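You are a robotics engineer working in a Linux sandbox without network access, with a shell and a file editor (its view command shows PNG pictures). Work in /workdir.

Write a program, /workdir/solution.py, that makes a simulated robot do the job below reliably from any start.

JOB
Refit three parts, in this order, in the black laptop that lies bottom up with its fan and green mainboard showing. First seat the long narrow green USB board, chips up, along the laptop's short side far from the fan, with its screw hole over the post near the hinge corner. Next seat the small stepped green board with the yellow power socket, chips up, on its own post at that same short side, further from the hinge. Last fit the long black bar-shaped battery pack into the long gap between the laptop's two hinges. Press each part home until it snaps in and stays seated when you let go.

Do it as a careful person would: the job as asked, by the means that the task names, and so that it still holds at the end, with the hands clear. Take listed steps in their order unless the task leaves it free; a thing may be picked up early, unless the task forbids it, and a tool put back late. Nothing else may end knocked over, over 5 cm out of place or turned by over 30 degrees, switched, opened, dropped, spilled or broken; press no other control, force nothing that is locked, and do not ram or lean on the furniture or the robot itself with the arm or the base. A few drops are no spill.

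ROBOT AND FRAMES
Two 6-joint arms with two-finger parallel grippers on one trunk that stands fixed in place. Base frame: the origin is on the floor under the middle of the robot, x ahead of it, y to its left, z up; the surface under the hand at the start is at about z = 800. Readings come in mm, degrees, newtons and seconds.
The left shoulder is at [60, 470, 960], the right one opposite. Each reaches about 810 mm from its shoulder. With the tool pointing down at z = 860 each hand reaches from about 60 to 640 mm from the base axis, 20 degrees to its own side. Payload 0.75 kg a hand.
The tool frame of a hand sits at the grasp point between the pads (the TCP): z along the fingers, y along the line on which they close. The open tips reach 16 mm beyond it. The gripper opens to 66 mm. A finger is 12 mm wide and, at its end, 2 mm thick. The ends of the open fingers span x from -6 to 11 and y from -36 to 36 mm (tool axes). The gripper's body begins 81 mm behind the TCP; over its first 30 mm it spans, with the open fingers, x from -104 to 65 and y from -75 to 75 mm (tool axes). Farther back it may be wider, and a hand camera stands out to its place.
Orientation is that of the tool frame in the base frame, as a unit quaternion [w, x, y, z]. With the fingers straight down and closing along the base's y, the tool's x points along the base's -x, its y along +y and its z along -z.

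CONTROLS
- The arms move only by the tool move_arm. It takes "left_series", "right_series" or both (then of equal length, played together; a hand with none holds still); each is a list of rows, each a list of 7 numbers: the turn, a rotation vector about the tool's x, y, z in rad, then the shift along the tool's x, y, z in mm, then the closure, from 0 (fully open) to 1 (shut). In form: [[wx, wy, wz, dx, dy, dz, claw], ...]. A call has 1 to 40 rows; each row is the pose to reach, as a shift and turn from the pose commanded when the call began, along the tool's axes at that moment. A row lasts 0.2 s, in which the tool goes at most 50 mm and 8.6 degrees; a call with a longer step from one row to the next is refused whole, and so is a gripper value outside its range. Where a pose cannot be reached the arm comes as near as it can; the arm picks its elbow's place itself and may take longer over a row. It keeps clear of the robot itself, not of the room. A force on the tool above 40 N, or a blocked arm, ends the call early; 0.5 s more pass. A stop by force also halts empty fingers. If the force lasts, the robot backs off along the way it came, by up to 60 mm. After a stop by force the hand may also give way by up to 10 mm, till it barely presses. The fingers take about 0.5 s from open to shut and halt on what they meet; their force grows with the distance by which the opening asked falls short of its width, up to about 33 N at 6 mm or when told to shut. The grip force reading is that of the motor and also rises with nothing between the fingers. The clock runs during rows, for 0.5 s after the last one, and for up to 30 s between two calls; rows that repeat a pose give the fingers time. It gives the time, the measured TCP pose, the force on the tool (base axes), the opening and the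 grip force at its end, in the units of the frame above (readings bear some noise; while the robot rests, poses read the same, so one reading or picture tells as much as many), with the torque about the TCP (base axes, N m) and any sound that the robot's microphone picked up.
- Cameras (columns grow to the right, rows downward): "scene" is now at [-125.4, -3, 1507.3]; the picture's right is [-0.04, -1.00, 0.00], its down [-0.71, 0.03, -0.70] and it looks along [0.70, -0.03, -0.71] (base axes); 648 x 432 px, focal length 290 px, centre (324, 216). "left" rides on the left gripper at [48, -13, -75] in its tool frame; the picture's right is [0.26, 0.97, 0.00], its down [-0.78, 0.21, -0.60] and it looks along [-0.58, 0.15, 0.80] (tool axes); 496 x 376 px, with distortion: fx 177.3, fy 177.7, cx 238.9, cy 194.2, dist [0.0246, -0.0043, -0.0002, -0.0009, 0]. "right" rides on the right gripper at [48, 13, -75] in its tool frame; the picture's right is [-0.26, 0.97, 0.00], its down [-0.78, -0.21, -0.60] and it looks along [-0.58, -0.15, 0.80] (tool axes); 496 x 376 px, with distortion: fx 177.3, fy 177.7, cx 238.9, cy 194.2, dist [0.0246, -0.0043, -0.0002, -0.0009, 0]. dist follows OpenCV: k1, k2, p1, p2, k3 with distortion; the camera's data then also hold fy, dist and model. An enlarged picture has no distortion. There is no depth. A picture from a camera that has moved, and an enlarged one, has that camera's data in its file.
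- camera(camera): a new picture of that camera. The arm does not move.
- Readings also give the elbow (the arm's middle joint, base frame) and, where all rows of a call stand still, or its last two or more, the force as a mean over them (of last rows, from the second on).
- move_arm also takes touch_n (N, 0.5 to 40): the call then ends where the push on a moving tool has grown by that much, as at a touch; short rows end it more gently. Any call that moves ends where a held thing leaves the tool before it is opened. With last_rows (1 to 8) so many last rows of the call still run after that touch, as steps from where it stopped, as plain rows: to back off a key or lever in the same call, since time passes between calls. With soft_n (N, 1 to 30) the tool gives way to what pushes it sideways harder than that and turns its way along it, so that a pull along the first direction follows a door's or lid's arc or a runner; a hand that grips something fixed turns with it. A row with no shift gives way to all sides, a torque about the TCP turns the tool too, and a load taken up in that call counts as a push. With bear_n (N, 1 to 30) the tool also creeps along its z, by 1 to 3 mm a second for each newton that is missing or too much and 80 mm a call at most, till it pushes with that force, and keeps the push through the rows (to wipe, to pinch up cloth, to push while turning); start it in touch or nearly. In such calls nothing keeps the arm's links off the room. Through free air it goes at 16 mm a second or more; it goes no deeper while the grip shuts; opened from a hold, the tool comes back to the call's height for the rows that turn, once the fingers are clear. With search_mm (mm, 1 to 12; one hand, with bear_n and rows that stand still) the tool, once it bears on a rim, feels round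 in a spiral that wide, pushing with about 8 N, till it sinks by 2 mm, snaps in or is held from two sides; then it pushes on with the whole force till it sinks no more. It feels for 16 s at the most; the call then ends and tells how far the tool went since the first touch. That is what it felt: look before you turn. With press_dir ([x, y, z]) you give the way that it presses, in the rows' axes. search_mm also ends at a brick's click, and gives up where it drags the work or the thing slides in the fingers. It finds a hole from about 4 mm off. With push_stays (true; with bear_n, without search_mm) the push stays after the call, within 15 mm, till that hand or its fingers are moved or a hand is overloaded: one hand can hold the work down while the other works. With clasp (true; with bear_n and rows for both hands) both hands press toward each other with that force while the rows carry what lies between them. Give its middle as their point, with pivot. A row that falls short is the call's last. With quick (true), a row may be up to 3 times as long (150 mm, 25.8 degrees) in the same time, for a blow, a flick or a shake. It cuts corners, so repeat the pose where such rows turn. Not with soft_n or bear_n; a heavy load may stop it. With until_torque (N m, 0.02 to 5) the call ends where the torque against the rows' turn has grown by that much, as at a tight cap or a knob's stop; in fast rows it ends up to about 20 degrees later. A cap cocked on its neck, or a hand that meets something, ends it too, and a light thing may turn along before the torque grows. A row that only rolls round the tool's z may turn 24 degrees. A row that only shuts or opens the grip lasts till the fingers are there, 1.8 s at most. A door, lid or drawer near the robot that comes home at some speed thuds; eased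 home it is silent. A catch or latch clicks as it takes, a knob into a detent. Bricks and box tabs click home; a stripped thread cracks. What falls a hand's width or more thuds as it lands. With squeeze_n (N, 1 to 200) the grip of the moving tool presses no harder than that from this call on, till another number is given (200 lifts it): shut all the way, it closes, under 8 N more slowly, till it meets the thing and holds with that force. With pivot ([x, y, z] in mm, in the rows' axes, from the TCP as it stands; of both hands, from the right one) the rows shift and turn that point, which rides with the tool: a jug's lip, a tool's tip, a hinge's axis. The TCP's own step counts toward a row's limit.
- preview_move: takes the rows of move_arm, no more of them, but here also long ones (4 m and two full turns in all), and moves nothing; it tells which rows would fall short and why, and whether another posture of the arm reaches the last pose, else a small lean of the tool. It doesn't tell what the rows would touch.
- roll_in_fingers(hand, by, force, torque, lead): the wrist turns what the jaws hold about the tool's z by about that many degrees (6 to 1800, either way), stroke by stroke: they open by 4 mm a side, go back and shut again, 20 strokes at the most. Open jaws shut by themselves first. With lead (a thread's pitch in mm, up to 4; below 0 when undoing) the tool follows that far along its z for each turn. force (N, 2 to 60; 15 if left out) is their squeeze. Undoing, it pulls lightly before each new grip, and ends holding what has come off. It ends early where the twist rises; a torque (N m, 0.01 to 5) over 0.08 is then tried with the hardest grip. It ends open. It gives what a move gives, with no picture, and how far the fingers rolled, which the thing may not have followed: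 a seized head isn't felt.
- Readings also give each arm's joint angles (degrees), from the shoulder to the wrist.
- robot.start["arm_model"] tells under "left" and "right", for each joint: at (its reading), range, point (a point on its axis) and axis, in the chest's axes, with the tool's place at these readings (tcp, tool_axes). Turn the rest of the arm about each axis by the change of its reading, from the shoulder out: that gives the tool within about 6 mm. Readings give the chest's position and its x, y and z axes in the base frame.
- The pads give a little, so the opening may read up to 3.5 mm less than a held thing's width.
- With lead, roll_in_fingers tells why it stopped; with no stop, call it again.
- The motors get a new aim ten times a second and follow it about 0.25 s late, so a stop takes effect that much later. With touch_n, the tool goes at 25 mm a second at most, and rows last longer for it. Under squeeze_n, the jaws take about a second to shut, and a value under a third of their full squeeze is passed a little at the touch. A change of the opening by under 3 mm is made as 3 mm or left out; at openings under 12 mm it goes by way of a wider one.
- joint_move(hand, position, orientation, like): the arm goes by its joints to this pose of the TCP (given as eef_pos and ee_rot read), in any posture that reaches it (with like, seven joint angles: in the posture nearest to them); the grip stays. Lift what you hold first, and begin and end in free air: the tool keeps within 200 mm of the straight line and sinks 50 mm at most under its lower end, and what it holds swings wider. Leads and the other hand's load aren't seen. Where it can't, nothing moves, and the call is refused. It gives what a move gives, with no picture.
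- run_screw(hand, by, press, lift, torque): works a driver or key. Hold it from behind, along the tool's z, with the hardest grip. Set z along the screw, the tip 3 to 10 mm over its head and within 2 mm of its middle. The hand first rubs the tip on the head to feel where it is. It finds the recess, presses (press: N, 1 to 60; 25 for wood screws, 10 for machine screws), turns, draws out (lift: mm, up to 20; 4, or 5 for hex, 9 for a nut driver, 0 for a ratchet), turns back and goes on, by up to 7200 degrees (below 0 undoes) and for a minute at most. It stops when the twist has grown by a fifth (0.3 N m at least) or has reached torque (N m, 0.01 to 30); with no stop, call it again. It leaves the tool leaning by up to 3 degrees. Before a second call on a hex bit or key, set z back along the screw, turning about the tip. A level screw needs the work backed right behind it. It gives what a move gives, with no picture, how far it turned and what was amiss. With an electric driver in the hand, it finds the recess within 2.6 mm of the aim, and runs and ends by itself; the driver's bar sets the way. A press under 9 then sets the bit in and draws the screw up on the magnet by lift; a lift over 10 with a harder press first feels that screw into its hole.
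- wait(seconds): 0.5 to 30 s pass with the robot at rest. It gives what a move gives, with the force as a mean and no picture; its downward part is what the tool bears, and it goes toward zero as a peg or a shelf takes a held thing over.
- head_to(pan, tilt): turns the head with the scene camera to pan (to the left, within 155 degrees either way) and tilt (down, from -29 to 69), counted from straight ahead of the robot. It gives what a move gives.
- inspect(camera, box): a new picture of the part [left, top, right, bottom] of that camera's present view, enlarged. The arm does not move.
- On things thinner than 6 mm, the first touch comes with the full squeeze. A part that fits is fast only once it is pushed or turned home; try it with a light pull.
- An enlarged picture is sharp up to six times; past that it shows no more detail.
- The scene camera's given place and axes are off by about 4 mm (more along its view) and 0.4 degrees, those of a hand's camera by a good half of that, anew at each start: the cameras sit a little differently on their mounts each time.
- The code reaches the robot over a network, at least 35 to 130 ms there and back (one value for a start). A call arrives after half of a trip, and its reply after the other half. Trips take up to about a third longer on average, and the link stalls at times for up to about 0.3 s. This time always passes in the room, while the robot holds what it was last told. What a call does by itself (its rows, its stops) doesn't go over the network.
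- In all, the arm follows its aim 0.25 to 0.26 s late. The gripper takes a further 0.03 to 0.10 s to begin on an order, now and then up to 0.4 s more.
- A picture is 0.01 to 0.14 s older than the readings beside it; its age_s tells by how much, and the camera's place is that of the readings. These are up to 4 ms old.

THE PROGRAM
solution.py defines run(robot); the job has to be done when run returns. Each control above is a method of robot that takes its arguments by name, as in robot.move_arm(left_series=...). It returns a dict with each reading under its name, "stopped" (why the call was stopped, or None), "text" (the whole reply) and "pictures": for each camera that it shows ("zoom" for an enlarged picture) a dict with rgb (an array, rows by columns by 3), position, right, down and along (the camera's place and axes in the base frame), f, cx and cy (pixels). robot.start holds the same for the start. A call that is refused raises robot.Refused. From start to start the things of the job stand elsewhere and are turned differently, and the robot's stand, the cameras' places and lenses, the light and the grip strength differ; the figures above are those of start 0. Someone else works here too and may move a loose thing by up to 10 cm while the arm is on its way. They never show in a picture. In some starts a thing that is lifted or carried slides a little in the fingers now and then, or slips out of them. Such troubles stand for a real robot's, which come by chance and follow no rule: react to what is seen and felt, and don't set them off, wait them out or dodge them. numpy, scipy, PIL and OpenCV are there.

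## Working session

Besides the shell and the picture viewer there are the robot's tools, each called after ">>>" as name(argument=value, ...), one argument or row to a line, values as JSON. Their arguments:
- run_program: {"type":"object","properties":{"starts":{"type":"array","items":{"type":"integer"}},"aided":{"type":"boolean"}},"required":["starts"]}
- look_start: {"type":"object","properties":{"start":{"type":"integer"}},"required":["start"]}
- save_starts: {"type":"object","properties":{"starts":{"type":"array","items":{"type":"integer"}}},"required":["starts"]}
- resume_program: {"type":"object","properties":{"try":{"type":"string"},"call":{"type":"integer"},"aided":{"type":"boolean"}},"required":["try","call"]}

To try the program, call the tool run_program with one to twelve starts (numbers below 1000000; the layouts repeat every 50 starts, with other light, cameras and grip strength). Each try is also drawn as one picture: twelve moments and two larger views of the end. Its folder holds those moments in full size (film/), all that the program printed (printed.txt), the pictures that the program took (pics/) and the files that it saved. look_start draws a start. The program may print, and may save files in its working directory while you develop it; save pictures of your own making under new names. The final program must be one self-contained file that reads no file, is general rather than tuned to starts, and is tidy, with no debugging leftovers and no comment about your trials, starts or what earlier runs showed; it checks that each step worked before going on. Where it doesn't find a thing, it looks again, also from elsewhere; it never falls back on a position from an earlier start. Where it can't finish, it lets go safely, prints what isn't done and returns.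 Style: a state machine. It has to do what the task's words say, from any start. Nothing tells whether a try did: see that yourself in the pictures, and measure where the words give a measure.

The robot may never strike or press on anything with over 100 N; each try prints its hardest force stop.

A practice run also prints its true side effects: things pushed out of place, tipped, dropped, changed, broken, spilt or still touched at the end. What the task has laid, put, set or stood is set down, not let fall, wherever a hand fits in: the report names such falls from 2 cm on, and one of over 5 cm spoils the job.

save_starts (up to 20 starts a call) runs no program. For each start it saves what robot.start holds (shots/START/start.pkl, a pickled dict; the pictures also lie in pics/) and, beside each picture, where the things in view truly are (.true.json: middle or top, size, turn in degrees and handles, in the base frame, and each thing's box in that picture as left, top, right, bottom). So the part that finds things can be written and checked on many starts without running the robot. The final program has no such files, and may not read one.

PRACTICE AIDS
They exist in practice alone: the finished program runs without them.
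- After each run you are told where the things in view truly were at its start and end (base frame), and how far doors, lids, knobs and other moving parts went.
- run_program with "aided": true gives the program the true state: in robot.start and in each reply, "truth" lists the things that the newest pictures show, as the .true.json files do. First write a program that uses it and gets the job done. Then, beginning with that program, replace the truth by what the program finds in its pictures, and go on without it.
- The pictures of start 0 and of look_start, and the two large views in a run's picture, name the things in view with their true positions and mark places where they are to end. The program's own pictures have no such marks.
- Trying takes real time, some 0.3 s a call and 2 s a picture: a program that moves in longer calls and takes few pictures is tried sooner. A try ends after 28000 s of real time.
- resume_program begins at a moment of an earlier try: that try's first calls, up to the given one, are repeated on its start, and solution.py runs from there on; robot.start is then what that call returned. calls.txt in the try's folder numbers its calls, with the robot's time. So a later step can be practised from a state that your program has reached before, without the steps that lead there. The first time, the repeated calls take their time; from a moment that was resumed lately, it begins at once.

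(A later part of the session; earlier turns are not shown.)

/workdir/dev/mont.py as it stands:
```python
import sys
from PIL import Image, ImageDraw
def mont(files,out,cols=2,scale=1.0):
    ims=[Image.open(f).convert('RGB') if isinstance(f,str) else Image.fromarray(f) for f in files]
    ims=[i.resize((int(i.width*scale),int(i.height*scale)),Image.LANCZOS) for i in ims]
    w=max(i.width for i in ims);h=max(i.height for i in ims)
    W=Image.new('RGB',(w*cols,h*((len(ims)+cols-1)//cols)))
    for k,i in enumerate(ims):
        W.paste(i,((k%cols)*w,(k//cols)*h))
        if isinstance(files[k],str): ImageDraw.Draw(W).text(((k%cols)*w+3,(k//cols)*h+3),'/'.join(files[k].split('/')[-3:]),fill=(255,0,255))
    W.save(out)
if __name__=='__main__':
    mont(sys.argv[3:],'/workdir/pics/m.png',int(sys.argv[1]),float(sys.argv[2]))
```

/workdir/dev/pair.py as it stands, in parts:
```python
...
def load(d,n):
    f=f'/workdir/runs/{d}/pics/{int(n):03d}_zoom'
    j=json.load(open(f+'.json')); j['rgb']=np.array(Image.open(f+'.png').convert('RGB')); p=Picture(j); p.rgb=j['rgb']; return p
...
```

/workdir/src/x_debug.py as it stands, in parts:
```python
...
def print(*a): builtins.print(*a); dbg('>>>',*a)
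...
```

View /workdir/runs/082_start47/film.png

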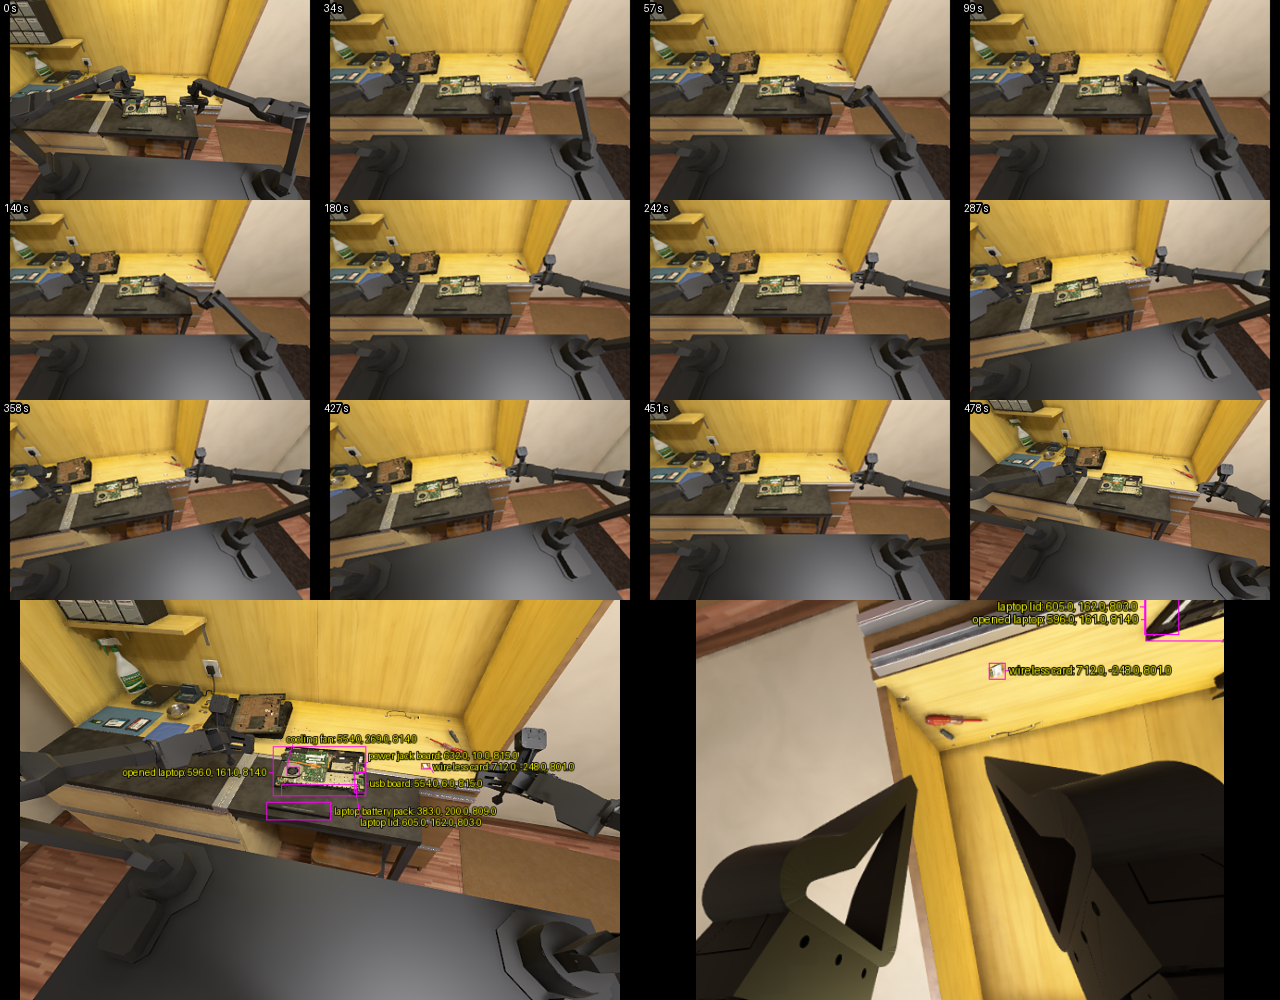

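```bash
cd /workdir && ls runs/082_start47 runs/082_start47/pics | head -150 | tr '\n' ' '; echo; sed -n 95,175p runs/082_start47/calls.txt | cut -c1-200; cat src/x_debug.py
```

```text
runs/082_start47: calls.txt film film.png pics printed.txt solution.py  runs/082_start47/pics: 000_left.json 000_left.png 000_right.json 000_right.png 000_scene.json 000_scene.png 002_zoom.json 002_zoom.png 005_zoom.json 005_zoom.png 007_scene.json 007_scene.png 008_zoom.json 008_zoom.png 009_zoom.json 009_zoom.png 010_zoom.json 010_zoom.png 011_zoom.json 011_zoom.png 012_zoom.json 012_zoom.png 013_zoom.json 013_zoom.png 014_zoom.json 014_zoom.png 015_zoom.json 015_zoom.png 016_zoom.json 016_zoom.png 017_zoom.json 017_zoom.png 019_zoom.json 019_zoom.png 020_zoom.json 020_zoom.png 025_zoom.json 025_zoom.png 028_zoom.json 028_zoom.png 032_zoom.json 032_zoom.png 036_zoom.json 036_zoom.png 038_zoom.json 038_zoom.png 040_zoom.json 040_zoom.png 043_zoom.json 043_zoom.png 046_zoom.json 046_zoom.png 051_zoom.json 051_zoom.png 053_zoom.json 053_zoom.png 055_zoom.json 055_zoom.png 058_zoom.json 058_zoom.png 060_zoom.json 060_zoom.png 065_zoom.json 065_zoom.png 066_zoom.json 066_zoom.png 074_zoom.json 074_zoom.png 075_zoom.json 075_zoom.png 090_zoom.json 090_zoom.png 091_zoom.json 091_zoom.png 097_zoom.json 097_zoom.png 100_zoom.json 100_zoom.png 103_zoom.json 103_zoom.png 107_zoom.json 107_zoom.png 109_zoom.json 109_zoom.png 111_zoom.json 111_zoom.png 113_zoom.json 113_zoom.png 115_zoom.json 115_zoom.png 118_zoom.json 118_zoom.png 121_zoom.json 121_zoom.png 123_zoom.json 123_zoom.png 126_zoom.json 126_zoom.png 128_zoom.json 128_zoom.png 130_zoom.json 130_zoom.png 132_zoom.json 132_zoom.png 134_zoom.json 134_zoom.png 137_zoom.json 137_zoom.png 139_zoom.json 139_zoom.png 141_zoom.json 141_zoom.png 143_zoom.json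 143_zoom.png 151_zoom.json 151_zoom.png 156_zoom.json 156_zoom.png 158_zoom.json 158_zoom.png 160_zoom.json 160_zoom.png 173_scene.json 173_scene.png 174_zoom.json 174_zoom.png 175_zoom.json 175_zoom.png 176_zoom.json 176_zoom.png 177_zoom.json 177_zoom.png 178_zoom.json 178_zoom.png 179_zoom.json 179_zoom.png 183_scene.json 183_scene.png 184_zoom.json 184_zoom.png 185_zoom.json 
95 107.0 s inspect
96 108.1 s move_arm
97 108.2 s inspect
98 109.4 s move_arm
99 109.4 s inspect
100 112.2 s move_arm
101 112.3 s inspect
102 114.4 s move_arm
103 116.3 s move_arm
104 116.4 s inspect
105 118.0 s move_arm
106 118.2 s inspect
107 119.3 s move_arm
108 119.4 s inspect
109 120.6 s move_arm
110 120.6 s inspect
111 121.8 s move_arm
112 121.8 s inspect
113 123.0 s move_arm
114 123.1 s inspect
115 124.3 s move_arm
116 124.3 s inspect
117 125.5 s move_arm
118 125.6 s inspect
119 126.8 s move_arm
120 126.8 s inspect
121 128.0 s move_arm
122 128.1 s inspect
123 129.2 s move_arm
124 129.3 s inspect
125 130.5 s move_arm
126 131.7 s move_arm
127 132.8 s move_arm
128 134.0 s move_arm
129 135.1 s move_arm
130 136.3 s move_arm
131 136.3 s inspect
132 137.5 s move_arm
133 138.7 s move_arm
134 139.9 s move_arm
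135 139.9 s inspect
136 141.1 s move_arm
137 141.2 s inspect
138 142.4 s move_arm
139 142.4 s inspect
140 144.2 s move_arm
141 146.3 s move_arm
142 147.2 s move_arm
143 148.3 s move_arm
144 149.5 s move_arm
145 150.6 s move_arm
146 151.7 s move_arm
147 152.8 s move_arm
148 159.0 s move_arm
149 160.0 s head_to
150 160.1 s camera
151 160.1 s inspect
152 161.7 s inspect
153 161.8 s inspect
154 161.9 s inspect
155 162.0 s inspect
156 162.2 s inspect
157 179.7 s move_arm
158 180.9 s head_to
159 181.0 s camera
160 181.1 s inspect
161 182.7 s inspect
162 182.7 s inspect
163 182.9 s inspect
164 183.0 s inspect
165 183.2 s inspect
166 200.7 s move_arm
167 202.1 s head_to
168 202.1 s camera
169 202.2 s inspect
170 203.7 s inspect
171 203.7 s inspect
172 204.0 s inspect
173 204.0 s inspect
174 204.2 s inspect
175 221.1 s move_arm


import pickle, time, builtins
np.set_printoptions(suppress=True, precision=2, linewidth=200)
_log=open('log.txt','w',buffering=1); FITS=[]; NPIC=[0]; TNOW=[0]
def dbg(*a): builtins.print(*a,file=_log)
def print(*a): builtins.print(*a); dbg('>>>',*a)
def six(T): return np.r_[T[:3,3],np.degrees(rotvec(T))].round(2)
def _wrap(cls,name,after=None,before=None):
    f=getattr(cls,name)
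    def g(self,*a,**k):
        if before: before(self,*a,**k)
        r=f(self,*a,**k)
        if after: after(self,r,*a,**k)
        return r
    g.__name__=name; setattr(cls,name,g)
def _pic(self,r,data): self.rgb=data['rgb']; NPIC[0]+=1; self.n=NPIC[0]; self.im=None
_wrap(Picture,'__init__',_pic)
def _call(self,r,control,**k):
    TNOW[0]=r.get('t',TNOW[0])
    o=[l for l in r['text'].split('\n') if not l.startswith(('left_','chest ','head pan','right_','t:','right joints','left joints','stops so'))] if control=='move_arm' else []
    if o or r.get('heard') or r.get('stopped'): dbg('   !!',TNOW[0],control,o,r.get('heard'),r.get('stopped'))
_wrap(Link,'__call__',_call)
def draw(picture, model, place, im=None, k=1):
    if im is None: im = cv2.resize((255*(picture.rgb/255)**.7*(.6+.4*picture.mask[...,None])).astype(np.uint8), None, fx=k, fy=k, interpolation=cv2.INTER_CUBIC)
    place=inv(picture.camera)@place
    f = edges(picture, model, place, 2)
    if f is None: return im
    seen, targets, across, strength = f
    px = picture.pixels(apply(place, model.points[seen])); miss = np.linalg.norm(targets - px, axis=1)
    for p, m, s in zip(px, miss, strength):
        u,v=np.round((p+.5)*k-.5).astype(int)
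        im[max(v-(k>1),0):v+1,max(u-(k>1),0):u+1]=((0,255,255) if m<1 and s>.05 else (255,0,0))
    return im
_refine=refine; LAST=[]
def refine(picture,model,*a,**k):
    r=_refine(picture,model,*a,**k); LAST.append(r); return r
_find=Thing.match; SH={}
def _f(self,picture,guess,*a,**k):
    LAST.clear(); t=time.time()
    try:
        share,place=_find(self,picture,guess,*a,**k); return share,place
    finally:
        SH[self.name]='%.2f'%share+('*%d'%len(LAST) if len(LAST)>1 else '')
        if share!=LAST[0][0] or share<.65: dbg('      search',self.name,picture.n,'%.2f>%.2f'%(LAST[0][0],share),len(LAST),'off',six(inv(guess)@place),'%.1fs'%(time.time()-t))
        picture.im=draw(picture,self.model,place,picture.im); cv2.putText(picture.im,str(picture.n),(4,30),0,.5,(255,0,255),1)
        cv2.imwrite('v%03d.jpg'%picture.n,picture.im[...,::-1],[1,90])
        FITS.append((picture.n,self.name,share,inv(picture.camera)@place,picture.f,picture.centre,np.packbits(picture.mask)))
Thing.match=_f
for _s in 'prepare survey approach grasp carry land release inspect press next_part recover finish lay_down seek plan topple roll_back turn_over'.split():
    if hasattr(Job,_s): _wrap(Job,_s,before=lambda self,_s=_s: dbg('==',_s,TNOW[0],self.todo[0].name if self.todo else ''))
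_wrap(Job,'spot',lambda self,r,thing,*a: dbg('spot',thing.name,NPIC[0],[('back' if getattr(f,'front',0) else '',six(self.surveyed[f])) for f in thing.faces if f is LAPTOP or f in self.todo][0] if r else None,SH.get(thing.name)))
_wrap(Job,'plan',lambda self,r: r.__name__=='approach' and dbg('plan',self.arm.side,'lean %d'%round(np.degrees(np.arccos(-self.grasp_pose[2,2]))),self.relayed,[round(self.arm.bend(f@self.grasp_pose)) for f in (self.place,self.seat)]))
def _sg(self,r,**k):
    A=self.arm; dbg(NPIC[0],'g',SH[self.part.name],(apply(inv(self.place)@A.pose,TOE)-apply(self.grasp_pose,TOE)).round(1),six(inv(r[0])@A.pose)[3:].round(1),'F',A.force,A.opening)
_wrap(Job,'sight_grasp',_sg)
def _sb(self,r,*a,**k):
    A=self.arm; e=inv(self.seat)@self.place; c=self.part.hulls[0].mean(0)
    dbg(NPIC[0],'s',SH[self.part.name],SH['laptop'],(apply(e,c)-c).round(1),six(e)[3:].round(1),'toe',apply(inv(self.place)@A.pose,TOE).round(1),'F',A.force,A.opening)
_wrap(Job,'sight_seat',_sb); _wrap(Job,'sight_lying',_sb)
_wrap(Arm,'lean_on',lambda self,r,aim,force: dbg('   push',round(np.linalg.norm(force)),'F',self.force,apply(self.pose,TOE).round(1)))
_wrap(Arm,'calibrate',lambda self,r: dbg('cal',self.side,r,'%.2f'%LAST[-1][0],six(LAST[-1][1])))
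_wrap(Job,'choose_cant',lambda self,r,seat,c: dbg('cant',six(r)[3:5].round(),'bend',round(self.arm.bend(seat@r@inv(self.held))),'now',np.degrees(self.arm.joints).round()))
_wrap(Job,'choose_tip',lambda self,r: dbg('tip',round(heading(r)),'lean',round(np.degrees(np.arccos(-r[2,2]))),'bend',round(self.arm.bend(self.place@r))))
_wrap(Job,'grasp',before=lambda self: dbg('grasp_pose',six(self.grasp_pose@tilt(180,0))[3:].round(),'bend',round(self.arm.bend(self.place@self.grasp_pose))))
_run=run
def run(robot):
    try: _run(robot)
    finally: pickle.dump(FITS,open('fits.pkl','wb')); dbg('end',TNOW[0])
```

```bash
cd /workdir && cat src/x_resume.py src/x_r30.py; ls runs/082_start47/film; python3 dev/mont.py 3 0.85 runs/082_start47/pics/{128,137,141,143,151,156,158,160}_zoom.png; for n in 128 130 132 134 137 139 141 143 151 156 158 160; do python3 -c "
import json;d=json.load(open('runs/082_start47/pics/${n}_zoom.json'));print($n,d['position'],d['along'])"; done; ./mk src/x_debug.py
```

```text
def run(robot):
    first=pickle.load(open('/workdir/shots/%d/start.pkl'%START,'rb'))
    now=robot.start
    class R:
        Refused=robot.Refused; start=first
        def __getattr__(self,n): return getattr(robot,n)
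    job=Job(R())
    r=robot.wait(seconds=0.5)
    for arm in job.arms.values():
        arm.note(r); arm.aim=arm.joints.copy(); arm.closure=1.0 if arm.opening<21 else 1-arm.opening/66
    state=setup(job)
    job.prepare=state
    job.run()
START=30
def setup(job):
    job.todo=[JACK,BATTERY]; job.setbacks=2
    job.arm.grip(66)
    return job.prepare
00_0s.png
01_34s.png
02_57s.png
03_99s.png
04_140s.png
05_180s.png
06_242s.png
07_287s.png
08_358s.png
09_427s.png
10_451s.png
11_478s.png
128 [588.7, -27.1, 924.5] [0.1288, 0.3773, -0.917]
130 [588.8, -27.2, 924.7] [0.1334, 0.3812, -0.9148]
132 [588.5, -26.4, 920.6] [0.1312, 0.3785, -0.9163]
134 [588.5, -26.4, 920.7] [0.1305, 0.379, -0.9161]
137 [588.5, -26.3, 920.9] [0.1306, 0.3793, -0.916]
139 [588.3, -26.5, 923.4] [0.1288, 0.3781, -0.9167]
141 [588.5, -26.5, 924.4] [0.1258, 0.3795, -0.9166]
143 [589.1, -26.1, 928.8] [0.1324, 0.38, -0.9155]
151 [588.7, -25.5, 926.7] [0.1359, 0.3702, -0.9189]
156 [588.8, -26.1, 922.8] [0.1248, 0.3747, -0.9188]
158 [588.7, -26.7, 921.0] [0.1232, 0.373, -0.9196]
160 [588.1, -27.6, 914.2] [0.1236, 0.375, -0.9187]
```

View /workdir/pics/m.png

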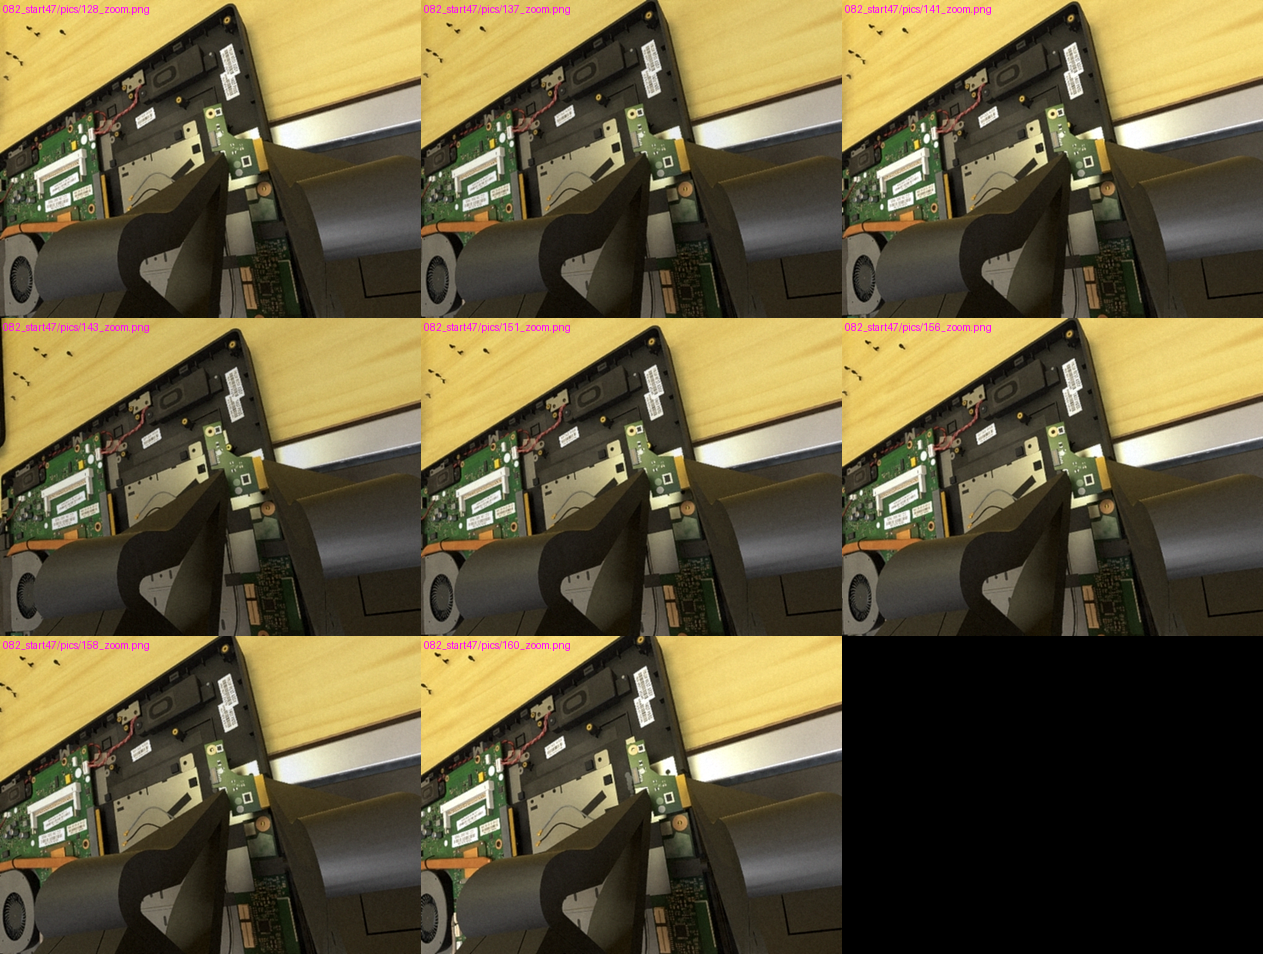

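>>> run_program(
  starts=[47,44,48,43],
)

```text
start 47: the program ran to its end; ended at 589 s after 368 calls; force stops 4, the hardest at 40 N; side effects: jack board tipped; picture: runs/083_start47/film.png
truly, at the start (base frame, mm): opened laptop middle [596.0, 161.0, 814.0], turned -85.0 degrees; usb board middle [510.0, -99.0, 803.0], turned -90.0 degrees; laptop battery pack middle [383.0, 200.0, 809.0], turned -90.0 degrees; power jack board middle [628.0, -92.0, 803.0], turned -90.0 degrees; black aerial lead middle [604.0, 62.0, 811.0]; grey aerial lead middle [610.0, 60.0, 811.0]; cooling fan middle [554.0, 269.0, 814.0], turned to -0.0 degrees (shut 0.0, open 360.0); wireless card middle [712.0, -248.0, 801.0], turned -78.0 degrees; laptop lid middle [605.0, 162.0, 803.0], turned to -0.0 degrees (shut 0.0, open 135.0); clock battery middle [634.0, 328.0, 819.0], turned -85.0 degrees
truly, at the end (base frame, mm): opened laptop middle [596.0, 161.0, 814.0], turned -85.0 degrees; cooling fan middle [554.0, 269.0, 814.0], turned to -0.0 degrees (shut 0.0, open 360.0); laptop battery pack middle [383.0, 200.0, 809.0], turned -90.0 degrees; clock battery middle [634.0, 328.0, 819.0], turned -85.0 degrees; laptop lid middle [604.0, 162.0, 803.0], turned to -0.0 degrees (shut 0.0, open 135.0); wireless card middle [712.0, -248.0, 801.0], turned -78.0 degrees; usb board middle [554.0, 6.0, 815.0], turned -85.0 degrees; black aerial lead middle [604.0, 62.0, 811.0]; grey aerial lead middle [610.0, 60.0, 811.0]; power jack board middle [630.0, -7.0, 813.0], turned -54.0 degrees
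truly, parts that move: cooling fan turns from 0 (shut) to 360 (open) degrees: -0 at the start, -0 to -0 on the way, -0 at the end; laptop lid turns from 0 (shut) to 135 (open) degrees: -0 at the start, -0 to -0 on the way, -0 at the end; right top drawer slides from 0 (shut) to 340 (open) mm: 0 at the start, 0 to 0 on the way, 0 at the end
carry: the right arm was stopped: stopped in row 7 (right hand): the held thing left the tool; the commanded pose is now the measured one
land: the right arm was stopped: stopped in row 4 (right hand): the force on the tool passed its limit at 40 N (the readings are from after the stop); the commanded pose is now the measured one
land: the right arm was stopped: stopped in row 3 (right hand): the force on the tool passed its limit at 40 N (the readings are from after the stop); the commanded pose is now the measured one
lay_down: the right arm was stopped: stopped in row 2 (right hand): the force on the tool passed its limit at 40 N (the readings are from after the stop); the commanded pose is now the measured one
lay_down: the right arm was stopped: stopped in row 3 (right hand): the force on the tool passed its limit at 40 N (the readings are from after the stop); the commanded pose is now the measured one
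seek: the power socket board is not in sight
seek: the power socket board is not in sight
Not done: power socket board, battery pack

start 44: the program ran to its end; ended at 244 s after 200 calls; force stops 0; side effects: none; picture: runs/083_start44/film.png
truly, at the start (base frame, mm): opened laptop middle [581.0, 147.0, 814.0], turned -86.0 degrees; usb board middle [510.0, -149.0, 803.0], turned -90.0 degrees; nylon spudger middle [657.0, 669.0, 802.0], turned -89.0 degrees; left top drawer middle [520.0, 651.0, 635.0], slid to 0.0 (shut 0.0, open 360.0); dust brush middle [685.0, 675.0, 808.0], turned -86.0 degrees; power jack board middle [628.0, -142.0, 803.0], turned -90.0 degrees; laptop battery pack middle [383.0, 150.0, 809.0], turned -90.0 degrees; microfibre cloth middle [699.0, 872.0, 803.0], its own corners [[621.0, 948.0, 803.0], [624.0, 800.0, 803.0], [772.0, 799.0, 803.0], [769.0, 947.0, 803.0]], 100% lying open
truly, at the end (base frame, mm): opened laptop middle [581.0, 147.0, 814.0], turned -86.0 degrees; cooling fan middle [540.0, 256.0, 814.0], turned to 0.0 degrees (shut 0.0, open 360.0); laptop battery pack middle [481.0, 140.0, 816.0], turned -85.0 degrees; wireless card middle [712.0, -298.0, 801.0], turned -78.0 degrees; laptop lid middle [589.0, 148.0, 803.0], turned to -0.0 degrees (shut 0.0, open 135.0); usb board middle [537.0, -8.0, 815.0], turned -86.0 degrees; power jack board middle [616.0, -5.0, 814.0], turned -87.0 degrees; nylon spudger middle [657.0, 669.0, 802.0], turned -89.0 degrees
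truly, parts that move: left top drawer slides from 0 (shut) to 360 (open) mm: 0 at the start, 0 to 0 on the way, 0 at the end; cooling fan turns from 0 (shut) to 360 (open) degrees: -0 at the start, -0 to -0 on the way, 0 at the end; laptop lid turns from 0 (shut) to 135 (open) degrees: -0 at the start, -0 to -0 on the way, -0 at the end; right top drawer slides from 0 (shut) to 340 (open) mm: 0 at the start, 0 to 0 on the way, 0 at the end
All three parts are seated.

start 48: the program ran to its end; ended at 281 s after 233 calls; force stops 0; side effects: none; picture: runs/083_start48/film.png
truly, at the start (base frame, mm): opened laptop middle [519.0, 143.0, 814.0], turned -98.0 degrees; laptop battery pack middle [333.0, 150.0, 809.0], turned -90.0 degrees; black aerial lead middle [505.0, 45.0, 811.0]; grey aerial lead middle [510.0, 42.0, 811.0]; laptop lid middle [527.0, 142.0, 803.0], turned to -0.0 degrees (shut 0.0, open 135.0); cooling fan middle [502.0, 258.0, 814.0], turned to -0.0 degrees (shut 0.0, open 360.0); usb board middle [460.0, -149.0, 803.0], turned -90.0 degrees; clock battery middle [594.0, 298.0, 819.0], turned -98.0 degrees; power jack board middle [579.0, -142.0, 803.0], turned -90.0 degrees
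truly, at the end (base frame, mm): opened laptop middle [519.0, 143.0, 814.0], turned -98.0 degrees; cooling fan middle [502.0, 258.0, 814.0], turned to -0.0 degrees (shut 0.0, open 360.0); clock battery middle [594.0, 298.0, 819.0], turned -98.0 degrees; laptop battery pack middle [420.0, 157.0, 816.0], turned -98.0 degrees; wireless card middle [662.0, -298.0, 801.0], turned -78.0 degrees; laptop lid middle [527.0, 142.0, 803.0], turned to -0.0 degrees (shut 0.0, open 135.0); power jack board middle [520.0, -12.0, 814.0], turned -102.0 degrees; usb board middle [443.0, 1.0, 815.0], turned -99.0 degrees; nylon spudger middle [607.0, 670.0, 802.0], turned -89.0 degrees; black aerial lead middle [505.0, 45.0, 811.0]; grey aerial lead middle [510.0, 42.0, 811.0]; dust brush middle [635.0, 675.0, 808.0], turned -86.0 degrees; red tester screwdriver middle [801.0, -388.0, 811.0], turned -123.0 degrees
truly, parts that move: laptop lid turns from 0 (shut) to 135 (open) degrees: -0 at the start, -0 to -0 on the way, -0 at the end; cooling fan turns from 0 (shut) to 360 (open) degrees: -0 at the start, -0 to -0 on the way, -0 at the end; right top drawer slides from 0 (shut) to 340 (open) mm: 0 at the start, 0 to 0 on the way, 0 at the end
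the battery pack lies on its side
roll_back: the laptop is not where it was
All three parts are seated.

start 43: the program ran to its end; ended at 237 s after 197 calls; force stops 0; side effects: none; picture: runs/083_start43/film.png
truly, at the start (base frame, mm): opened laptop middle [534.0, 99.0, 814.0], turned -90.0 degrees; laptop battery pack middle [333.0, 100.0, 809.0], turned -90.0 degrees; usb board middle [460.0, -199.0, 803.0], turned -90.0 degrees; cooling fan middle [501.0, 210.0, 814.0], turned to -0.0 degrees (shut 0.0, open 360.0); power jack board middle [579.0, -192.0, 803.0], turned -90.0 degrees; laptop lid middle [543.0, 99.0, 803.0], turned to -0.0 degrees (shut 0.0, open 135.0); clock battery middle [586.0, 263.0, 819.0], turned -90.0 degrees; wireless card middle [662.0, -348.0, 801.0], turned -78.0 degrees
truly, at the end (base frame, mm): opened laptop middle [533.0, 99.0, 814.0], turned -90.0 degrees; cooling fan middle [500.0, 211.0, 814.0], turned to 0.0 degrees (shut 0.0, open 360.0); clock battery middle [585.0, 263.0, 819.0], turned -90.0 degrees; wireless card middle [662.0, -348.0, 801.0], turned -78.0 degrees; usb board middle [479.0, -52.0, 815.0], turned -90.0 degrees; laptop battery pack middle [433.0, 99.0, 816.0], turned -90.0 degrees; power jack board middle [557.0, -54.0, 814.0], turned -88.0 degrees; nylon spudger middle [607.0, 620.0, 802.0], turned -89.0 degrees; laptop lid middle [542.0, 99.0, 803.0], turned to -0.0 degrees (shut 0.0, open 135.0); dust brush middle [635.0, 625.0, 808.0], turned -86.0 degrees; red tester screwdriver middle [801.0, -438.0, 811.0], turned -123.0 degrees
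truly, parts that move: cooling fan turns from 0 (shut) to 360 (open) degrees: -0 at the start, -0 to -0 on the way, 0 at the end; laptop lid turns from 0 (shut) to 135 (open) degrees: -0 at the start, -0 to -0 on the way, -0 at the end; right top drawer slides from 0 (shut) to 340 (open) mm: 0 at the start, 0 to 0 on the way, 0 at the end
All three parts are seated.
```

```bash
cd /workdir && awk '/== plan.*power socket/{p=1} p' runs/083_start47/log.txt | cut -c1-170 | head -120
```

```text
== plan 133.3 power socket board
plan right lean 41 False [56, 0]
== approach 133.3 power socket board
      search power socket board 50 0.19>0.80 4 off [-1.11  5.08  4.11  0.61 -0.87 -0.75] 0.1s
grasp_pose [ -0. -41.  -0.] bend 56
== grasp 142.4 power socket board
51 g 0.81 [ 3.1 -5.5 52.5] [ 0.1 -0.6 -1. ] F [-1.02 -1.11  0.45] 29.0
52 g 0.81 [ 1.6  0.5 15.8] [0.2 0.1 0.6] F [ 2.15  1.92 -1.3 ] 29.0
53 g 0.82 [-0.   0.2  7.7] [-0.2 -0.2 -0.1] F [11.03 10.27 -8.7 ] 29.0
54 g 0.81 [ 0.  -0.4  5.1] [-0.6 -0.2 -0.2] F [-10.    -9.43   3.87] 29.0
55 g 0.82 [ 0.5 -0.2  2.7] [-0.5  0.7  0. ] F [13.15 12.38 -0.5 ] 29.0
56 g 0.82 [-1.1  1.8  0.9] [ 0.2 -0.2  0.2] F [-2.27 -0.75 -1.46] 29.0
57 g 0.81 [-0.6 -1.3  1.7] [-0.6  0.  -0.2] F [ 0.25 -0.98 -8.49] 29.0
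58 g 0.80 [0.2 0.9 3.1] [ 0.3 -0.3  0.1] F [-7.66 -6.02 -1.39] 29.0
59 g 0.81 [0.5 1.1 2.4] [ 0.5 -0.4  0.3] F [-11.29 -10.09   4.76] 29.0
60 g 0.81 [ 0.1  0.4 -0.7] [ 0.6 -0.4 -0.1] F [15.36 15.48 -2.55] 29.0
61 g 0.79 [-0.1 -0.1 -0.5] [ 0.1 -0.7 -0.1] F [ 4.37  4.54 -0.97] 20.1
== carry 164.4 power socket board
cant [12. -3.] bend 34 now [  43.   55.   57.  -41.   42. -112.]
== land 168.5 power socket board
      search laptop 62 0.33>0.83 4 off [ 0.38  5.3   5.05  0.97 -1.15 -0.74] 0.1s
cant [12. -3.] bend 32 now [  46.   64.   35.  -30.   43. -119.]
62 s 0.86 0.83*4 [ 1.8 -6.9 25.2] [11.6 -2.7  0.5] toe [-32.2 -13.8   2.3] F [-24.22 -26.75   2.37] 20.1
   !! 175.1 move_arm ['stopped in row 4 (right hand): the force on the tool passed its limit at 40 N (the readings are from after the stop); the commanded pose is now the
>>> land: the right arm was stopped: stopped in row 4 (right hand): the force on the tool passed its limit at 40 N (the readings are from after the stop); the commanded p
== recover 175.1 power socket board
== lay_down 176.8 power socket board
cant [0. 0.] bend 57 now [  47.   67.   32.  -31.   43. -117.]
== recover 196.9 power socket board
== survey 209.8 power socket board
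spot laptop 64 ('', array([596.11, 162.08, 800.  ,   0.  ,   0.  ,   4.59])) 0.87
spot power socket board 66 ('', array([647.85, -79.17, 800.  ,   0.  ,   0.  ,  -0.16])) 0.82
spot battery pack 68 ('', array([375.41, 200.87, 800.  ,   0.  ,   0.  ,  -0.52])) 0.84
== plan 211.1 power socket board
plan right lean 41 False [55, 0]
== approach 211.1 power socket board
      search power socket board 69 0.16>0.80 4 off [-1.63  4.84  4.13  0.11 -0.79 -0.79] 0.1s
grasp_pose [ -0. -41.  -0.] bend 54
== grasp 242.0 power socket board
70 g 0.80 [ 3.7 -5.5 50.1] [ 0.6 -0.8 -0.6] F [2.2  2.15 0.53] 29.0
71 g 0.81 [ 0.3  0.4 17. ] [ 0.4 -0.2 -0.1] F [10.57 10.37 -1.1 ] 29.0
72 g 0.81 [ 0.6 -0.2  7. ] [-0.4  0.1 -0.2] F [-2.7  -2.62  5.12] 29.0
73 g 0.81 [-0.2 -0.4  2.1] [-0.6 -0.2 -0.2] F [-14.79 -13.78   4.71] 29.0
74 g 0.81 [1.2 0.7 3.4] [-0.2  0.3  0.3] F [6.6  6.86 0.56] 29.0
75 g 0.81 [1.6 0.9 3.5] [-0.3  0.5  0.1] F [7.81 7.61 0.48] 29.0
76 g 0.82 [-0.4  2.7  3.2] [ 0.1 -0.5 -0. ] F [-16.43 -15.26   0.99] 29.0
77 g 0.80 [ 0.1 -1.9  5.2] [-1.2 -0.5  0.2] F [-12.32 -12.25   0.18] 29.0
78 g 0.80 [1.8 1.5 5.1] [-0.3  0.1 -0.1] F [11.27 11.45  0.79] 29.0
79 g 0.81 [-0.5 -0.1  4. ] [-1.1 -0.2 -0.1] F [-8.96 -9.87 -0.6 ] 29.0
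80 g 0.81 [0.3 0.4 2.5] [-0.4 -0.   0.4] F [11.99 12.9   0.02] 29.0
81 g 0.80 [ 0.4 -0.7 -1.6] [-0.6 -0.1 -0.1] F [-0.23  0.03  4.75] 29.0
82 g 0.81 [-0.3 -0.1 -1.5] [-0.4 -0.4  0. ] F [17.69 17.46 -7.33] 29.0
83 g 0.81 [ 1.4 -0.1  0.2] [-0.4  0.2  0.1] F [ 6.35  6.1  -1.61] 29.0
84 g 0.78 [ 1.1 -0.1  0.1] [-0.3 -0.   0.2] F [-5.19 -5.24 -0.22] 20.1
== carry 265.4 power socket board
cant [12. -3.] bend 33 now [  43.   56.   55.  -41.   44. -111.]
== land 269.5 power socket board
      search laptop 85 0.35>0.84 4 off [ 0.32  5.55  4.82  0.97 -1.21 -0.68] 0.1s
cant [12. -3.] bend 0 now [  46.   65.   33.  -30.   44. -119.]
85 s 0.86 0.84*4 [ 3.5 -8.7 24.8] [11.  -2.6  0.5] toe [-30.9 -13.7   2.6] F [-23.74 -25.81   3.57] 20.1
   !! 274.5 move_arm ['stopped in row 3 (right hand): the force on the tool passed its limit at 40 N (the readings are from after the stop); the commanded pose is now the
>>> land: the right arm was stopped: stopped in row 3 (right hand): the force on the tool passed its limit at 40 N (the readings are from after the stop); the commanded p
== recover 274.5 power socket board
== lay_down 276.2 power socket board
cant [0. 0.] bend 55 now [  47.   66.   33.  -33.   43. -114.]
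   !! 278.5 move_arm ['stopped in row 2 (right hand): the force on the tool passed its limit at 40 N (the readings are from after the stop); the commanded pose is now the
>>> lay_down: the right arm was stopped: stopped in row 2 (right hand): the force on the tool passed its limit at 40 N (the readings are from after the stop); the command
== recover 278.5 power socket board
== lay_down 280.3 power socket board
cant [0. 0.] bend 55 now [  47.   64.   33.  -32.   45. -115.]
   !! 282.4 move_arm ['stopped in row 3 (right hand): the force on the tool passed its limit at 40 N (the readings are from after the stop); the commanded pose is now the
>>> lay_down: the right arm was stopped: stopped in row 3 (right hand): the force on the tool passed its limit at 40 N (the readings are from after the stop); the command
== recover 282.4 power socket board
== survey 315.6 power socket board
spot laptop 87 ('', array([596.02, 162.4 , 800.  ,   0.  ,   0.  ,   4.59])) 0.86
      search power socket board 89 0.33>0.36 50 off [-0.47  0.4  -0.92  3.5  -0.11  1.61] 0.7s
      search power socket board 89 0.30>0.36 50 off [-2.06 -5.48 -5.6  -8.44 -3.88  1.13] 0.8s
      search power socket board 89 0.28>0.36 50 off [ -5.83  -0.31   2.52   6.99 -19.59   3.06] 0.7s
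      search power socket board 90 0.30>0.34 50 off [-2.22  1.02 -0.06 -0.23 -0.44  3.92] 0.8s
      search power socket board 90 0.17>0.31 50 off [ -0.89  -6.55  12.92  11.79 -11.34   2.3 ] 0.7s
      search power socket board 90 0.48>0.48 50 off [-2.71  0.25  0.78 -1.19 -5.19  0.53] 0.8s
      search power socket board 91 0.28>0.32 50 off [-3.51 -0.89 -0.38 -2.89  0.34  3.33] 0.8s
      search power socket board 91 0.29>0.34 50 off [-3.22  3.82 -1.04 -4.93  0.46 10.93] 0.8s
      search power socket board 91 0.33>0.36 50 off [-10.57  -5.96   7.54   3.54  -2.77   0.9 ] 0.8s
      search power socket board 92 0.35>0.42 50 off [  2.24   1.18   9.79 -18.4   -6.99   1.43] 0.6s
      search power socket board 92 0.31>0.39 50 off [-10.28  -4.93 -10.14 -12.95  -6.89   9.97] 0.6s
      search power socket board 92 0.33>0.42 50 off [-1.94  5.37 -5.27 16.41  2.36  5.51] 0.6s
      search power socket board 93 0.47>0.47 50 off [ 0.54  1.97 -1.85  3.02  0.04  6.  ] 0.6s
      search power socket board 93 0.34>0.43 50 off [ 4.81 -2.1   0.29  3.11 -3.21 -3.35] 0.6s
      search power socket board 93 0.27>0.41 50 off [ 1.38  5.65 -6.78 -2.36 10.99 11.85] 0.6s
      search power socket board 94 0.33>0.33 50 off [-0.03 -1.36  0.21  3.04 -0.67 -1.46] 0.6s
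      search power socket board 94 0.27>0.34 50 off [13.38 -0.98  6.54 13.87  2.76 -2.89] 0.6s
      search power socket board 94 0.22>0.38 50 off [ -4.44   3.46  -3.59  -8.29  -5.12 -11.45] 0.6s
spot power socket board 94 None 0.38*50
      search power socket board 96 0.33>0.36 50 off [-7.11 -1.64 -7.45  6.77  1.03 -0.9 ] 0.7s
      search power socket board 96 0.28>0.34 50 off [ 4.7  -0.75  1.02 -2.64 -2.34  0.79] 0.7s
      search power socket board 96 0.30>0.34 50 off [ -5.57  -1.48   2.5    7.36 -19.82   3.18] 0.6s
      search power socket board 97 0.20>0.28 50 off [  3.57   3.56  -8.82 -13.03  -5.51  -0.89] 0.7s
      search power socket board 97 0.17>0.17 50 off [ 0.73 -0.98 -1.76 -0.5   0.34 -3.89] 0.7s
      search power socket board 97 0.18>0.41 50 off [ -4.81  -1.2   -2.06 -16.91  -3.37  -3.25] 0.6s
      search power socket board 98 0.27>0.39 50 off [-4.61  4.43  0.29 16.06  5.72  6.76] 0.7s
      search power socket board 98 0.28>0.34 50 off [-1.9  -0.97  0.45 -4.62 -0.7   0.76] 0.7s
      search power socket board 98 0.27>0.35 50 off [-2.02 -4.14 -0.99  3.16  0.82 -6.6 ] 0.7s
      search power socket board 99 0.14>0.25 50 off [ -6.07  -0.01  -0.55 -29.81   4.07  -7.74] 0.6s
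      search power socket board 99 0.10>0.22 50 off [ 3.21  0.68  6.58 10.34 -8.26 -8.74] 0.6s
      search power socket board 99 0.19>0.25 50 off [ -2.34  -2.29   0.99   3.03  -0.26 -11.63] 0.6s
      search power socket board 100 0.47>0.47 50 off [ 0.31  0.21 -1.97  3.03 -0.4  -2.36] 0.6s
      search power socket board 100 0.26>0.38 50 off [-1.73 -3.3  -2.37  4.05  1.61 -1.94] 0.6s
      search power socket board 100 0.31>0.37 50 off [-0.57  3.03 -1.18 -0.42  0.99  2.35] 0.6s
      search power socket board 101 0.12>0.17 50 off [  0.39  -1.18   8.   -16.56  -1.75  -1.1 ] 0.6s
      search power socket board 101 0.13>0.26 50 off [-7.78 -1.36  1.62 -4.36 -2.14 -9.59] 0.6s
      search power socket board 101 0.13>0.17 50 off [ 3.02 -1.16 -0.95  1.06  1.62  0.61] 0.6s
spot power socket board 101 None 0.17*50
      search power socket board 103 0.33>0.37 50 off [ 6.45  1.23  6.72  6.19 -0.14  0.3 ] 0.6s
      search power socket board 103 0.29>0.37 50 off [  5.    -1.6   -0.62 -19.22  -6.57   1.8 ] 0.6s
      search power socket board 103 0.29>0.32 50 off [ 6.21 -2.39  6.6   5.6  -1.99 -0.76] 0.7s
      search power socket board 104 0.30>0.39 50 off [ 2.68  1.58 -0.3   7.39  2.11 -4.93] 0.7s
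      search power socket board 104 0.31>0.40 50 off [  7.07   1.95  -1.56 -20.17   1.54  -6.08] 0.6s
      search power socket board 104 0.28>0.32 50 off [-9.85 -0.49 -8.93 -4.65 -5.41 -9.51] 0.6s
      search power socket board 105 0.29>0.29 50 off [-0.53 -0.49 -1.27 -1.02  3.37 -2.35] 0.6s
```

```bash
cd /workdir && awk '/== plan.*battery/{p=1} p' runs/083_start48/log.txt | cut -c1-170 | head -30; grep "spot" runs/083_start48/log.txt | head
```

```text
== plan 170.1 battery pack
== roll_back 170.1 battery pack
>>> the battery pack lies on its side
      search laptop 55 0.00>0.10 50 off [ 48.04 -24.48  -7.22  -0.04   0.16  -6.93] 1.1s
>>> roll_back: the laptop is not where it was
== recover 174.8 battery pack
== survey 182.7 battery pack
spot laptop 57 ('', array([529.74, 155.59, 800.  ,   0.  ,   0.  ,  -7.84])) 0.87
      search battery pack 59 0.22>0.47 50 off [ -1.1    9.77  -7.08   5.39 -26.29  -8.76] 0.5s
      search battery pack 59 0.48>0.51 50 off [-3.18  3.6   0.57 -0.05 -4.76  0.36] 0.5s
      search battery pack 59 0.13>0.28 50 off [-0.84 -1.88  1.83 -1.18  9.83 -2.52] 0.5s
      search battery pack 60 0.21>0.43 50 off [  1.04   1.18  10.56   3.33 -22.94  -5.57] 0.5s
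      search battery pack 60 0.43>0.58 50 off [ 2.66  6.15 13.79  0.01 -8.96  0.85] 0.5s
      search battery pack 60 0.14>0.25 50 off [-1.27  3.46  2.23  0.23  9.14 -0.94] 0.5s
      search battery pack 61 0.32>0.32 50 off [ 0.59  0.64 -0.58  1.18  0.3   1.39] 0.5s
      search battery pack 61 0.20>0.27 50 off [ 2.97 -1.35  0.74 -0.86  0.48 -0.13] 0.5s
      search battery pack 61 0.20>0.66 50 off [  4.5   -8.72  -5.73   8.34 -34.01 -15.4 ] 0.5s
spot battery pack 61 None 0.66*50
      search battery pack 63 0.20>0.37 50 off [-5.14 -1.4  -5.65  4.37 11.38 -3.57] 0.5s
      search battery pack 63 0.16>0.29 50 off [-2.26 -3.22  0.06 -0.07  1.83 -4.62] 0.5s
      search battery pack 63 0.27>0.31 50 off [ -0.48  -2.46   4.06 -14.39   1.76   0.37] 0.5s
      search battery pack 64 0.37>0.40 50 off [-7.11  9.19 -7.3   5.33  6.63 -6.  ] 0.5s
      search battery pack 64 0.23>0.35 50 off [-5.13  6.89 -3.27  3.87 11.21  0.42] 0.5s
      search battery pack 64 0.13>0.39 50 off [  2.84 -14.46  -2.47  -9.09  -7.06   9.47] 0.5s
      search battery pack 65 0.24>0.28 50 off [ 0.46  5.58  0.24 -1.1  -1.32 -4.78] 0.5s
      search battery pack 65 0.25>0.28 50 off [ 1.61 19.88 10.28 10.79  7.38 -4.77] 0.5s
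      search battery pack 65 0.11>0.31 50 off [ 7.38 -5.29  6.68 -6.46 -2.44 -9.2 ] 0.5s
spot battery pack 65 None 0.31*50
spot battery pack 67 ('', array([331.13, 161.69, 800.  ,   0.  ,   0.  ,   0.88])) 0.84
== plan 184.0 battery pack
spot laptop 4 ('', array([528.4 , 154.59, 800.  ,   0.  ,   0.  ,  -7.82])) 0.96
spot USB board 6 ('', array([ 446.31, -134.65,  800.  ,    0.  ,    0.  ,    0.44])) 0.90
spot power socket board 8 ('', array([ 608.23, -124.54,  800.  ,    0.  ,    0.  ,    0.79])) 0.90
spot battery pack 11 ('', array([ 580.13, -319.98,  818.72,   17.33, -123.12,   -5.26])) 0.68*49
spot laptop 57 ('', array([529.74, 155.59, 800.  ,   0.  ,   0.  ,  -7.84])) 0.87
spot battery pack 61 None 0.66*50
spot battery pack 65 None 0.31*50
spot battery pack 67 ('', array([331.13, 161.69, 800.  ,   0.  ,   0.  ,   0.88])) 0.84
```

```bash
cd /workdir && python3 dev/mont.py 2 0.7 runs/083_start48/v011.jpg runs/083_start48/v067.jpg; cp pics/m.png pics/m2.png; ls runs/082_start44/pics/*.png | sed 's/.*\///; s/.png//' | awk -F_ '$1>150' | tr '\n' ' '
```

```text
151_zoom 153_zoom 155_zoom 160_zoom 161_zoom 166_zoom 167_zoom 180_zoom 181_zoom 189_zoom 192_zoom 198_zoom 200_zoom 202_zoom 205_zoom 207_zoom 217_scene 218_zoom 219_zoom 220_zoom 221_zoom 223_zoom 234_scene 235_zoom 236_zoom 237_zoom 238_zoom 242_zoom 245_zoom 246_zoom 248_zoom 253_zoom 256_zoom 262_scene 263_zoom 264_zoom 265_zoom 266_zoom 268_zoom 282_scene 283_zoom 284_zoom 285_zoom 286_zoom 290_zoom 295_scene 296_zoom 297_zoom 298_zoom 299_zoom 303_zoom 305_zoom 306_zoom 309_zoom 312_zoom 314_zoom 317_zoom 326_scene 327_zoom 328_zoom 329_zoom 330_zoom 332_zoom 342_scene 343_zoom 344_zoom 345_zoom 346_zoom 350_zoom 352_zoom 353_zoom 355_zoom 361_zoom 364_zoom 369_scene 370_zoom 371_zoom 372_zoom 373_zoom 375_zoom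 386_scene 387_zoom 388_zoom 389_zoom 390_zoom 394_zoom 396_zoom 397_zoom 399_zoom 403_zoom 405_zoom 407_zoom 409_zoom 411_zoom 413_zoom 415_zoom 417_zoom 419_zoom 421_zoom 423_zoom 425_zoom 444_scene 445_zoom 446_zoom 447_zoom 448_zoom 452_zoom 454_zoom 459_zoom 462_zoom 464_zoom 466_zoom 468_zoom 472_zoom 476_zoom 480_zoom 482_zoom 484_zoom 486_zoom 488_zoom 490_zoom 492_zoom 494_zoom 496_zoom 507_zoom 508_zoom 
```

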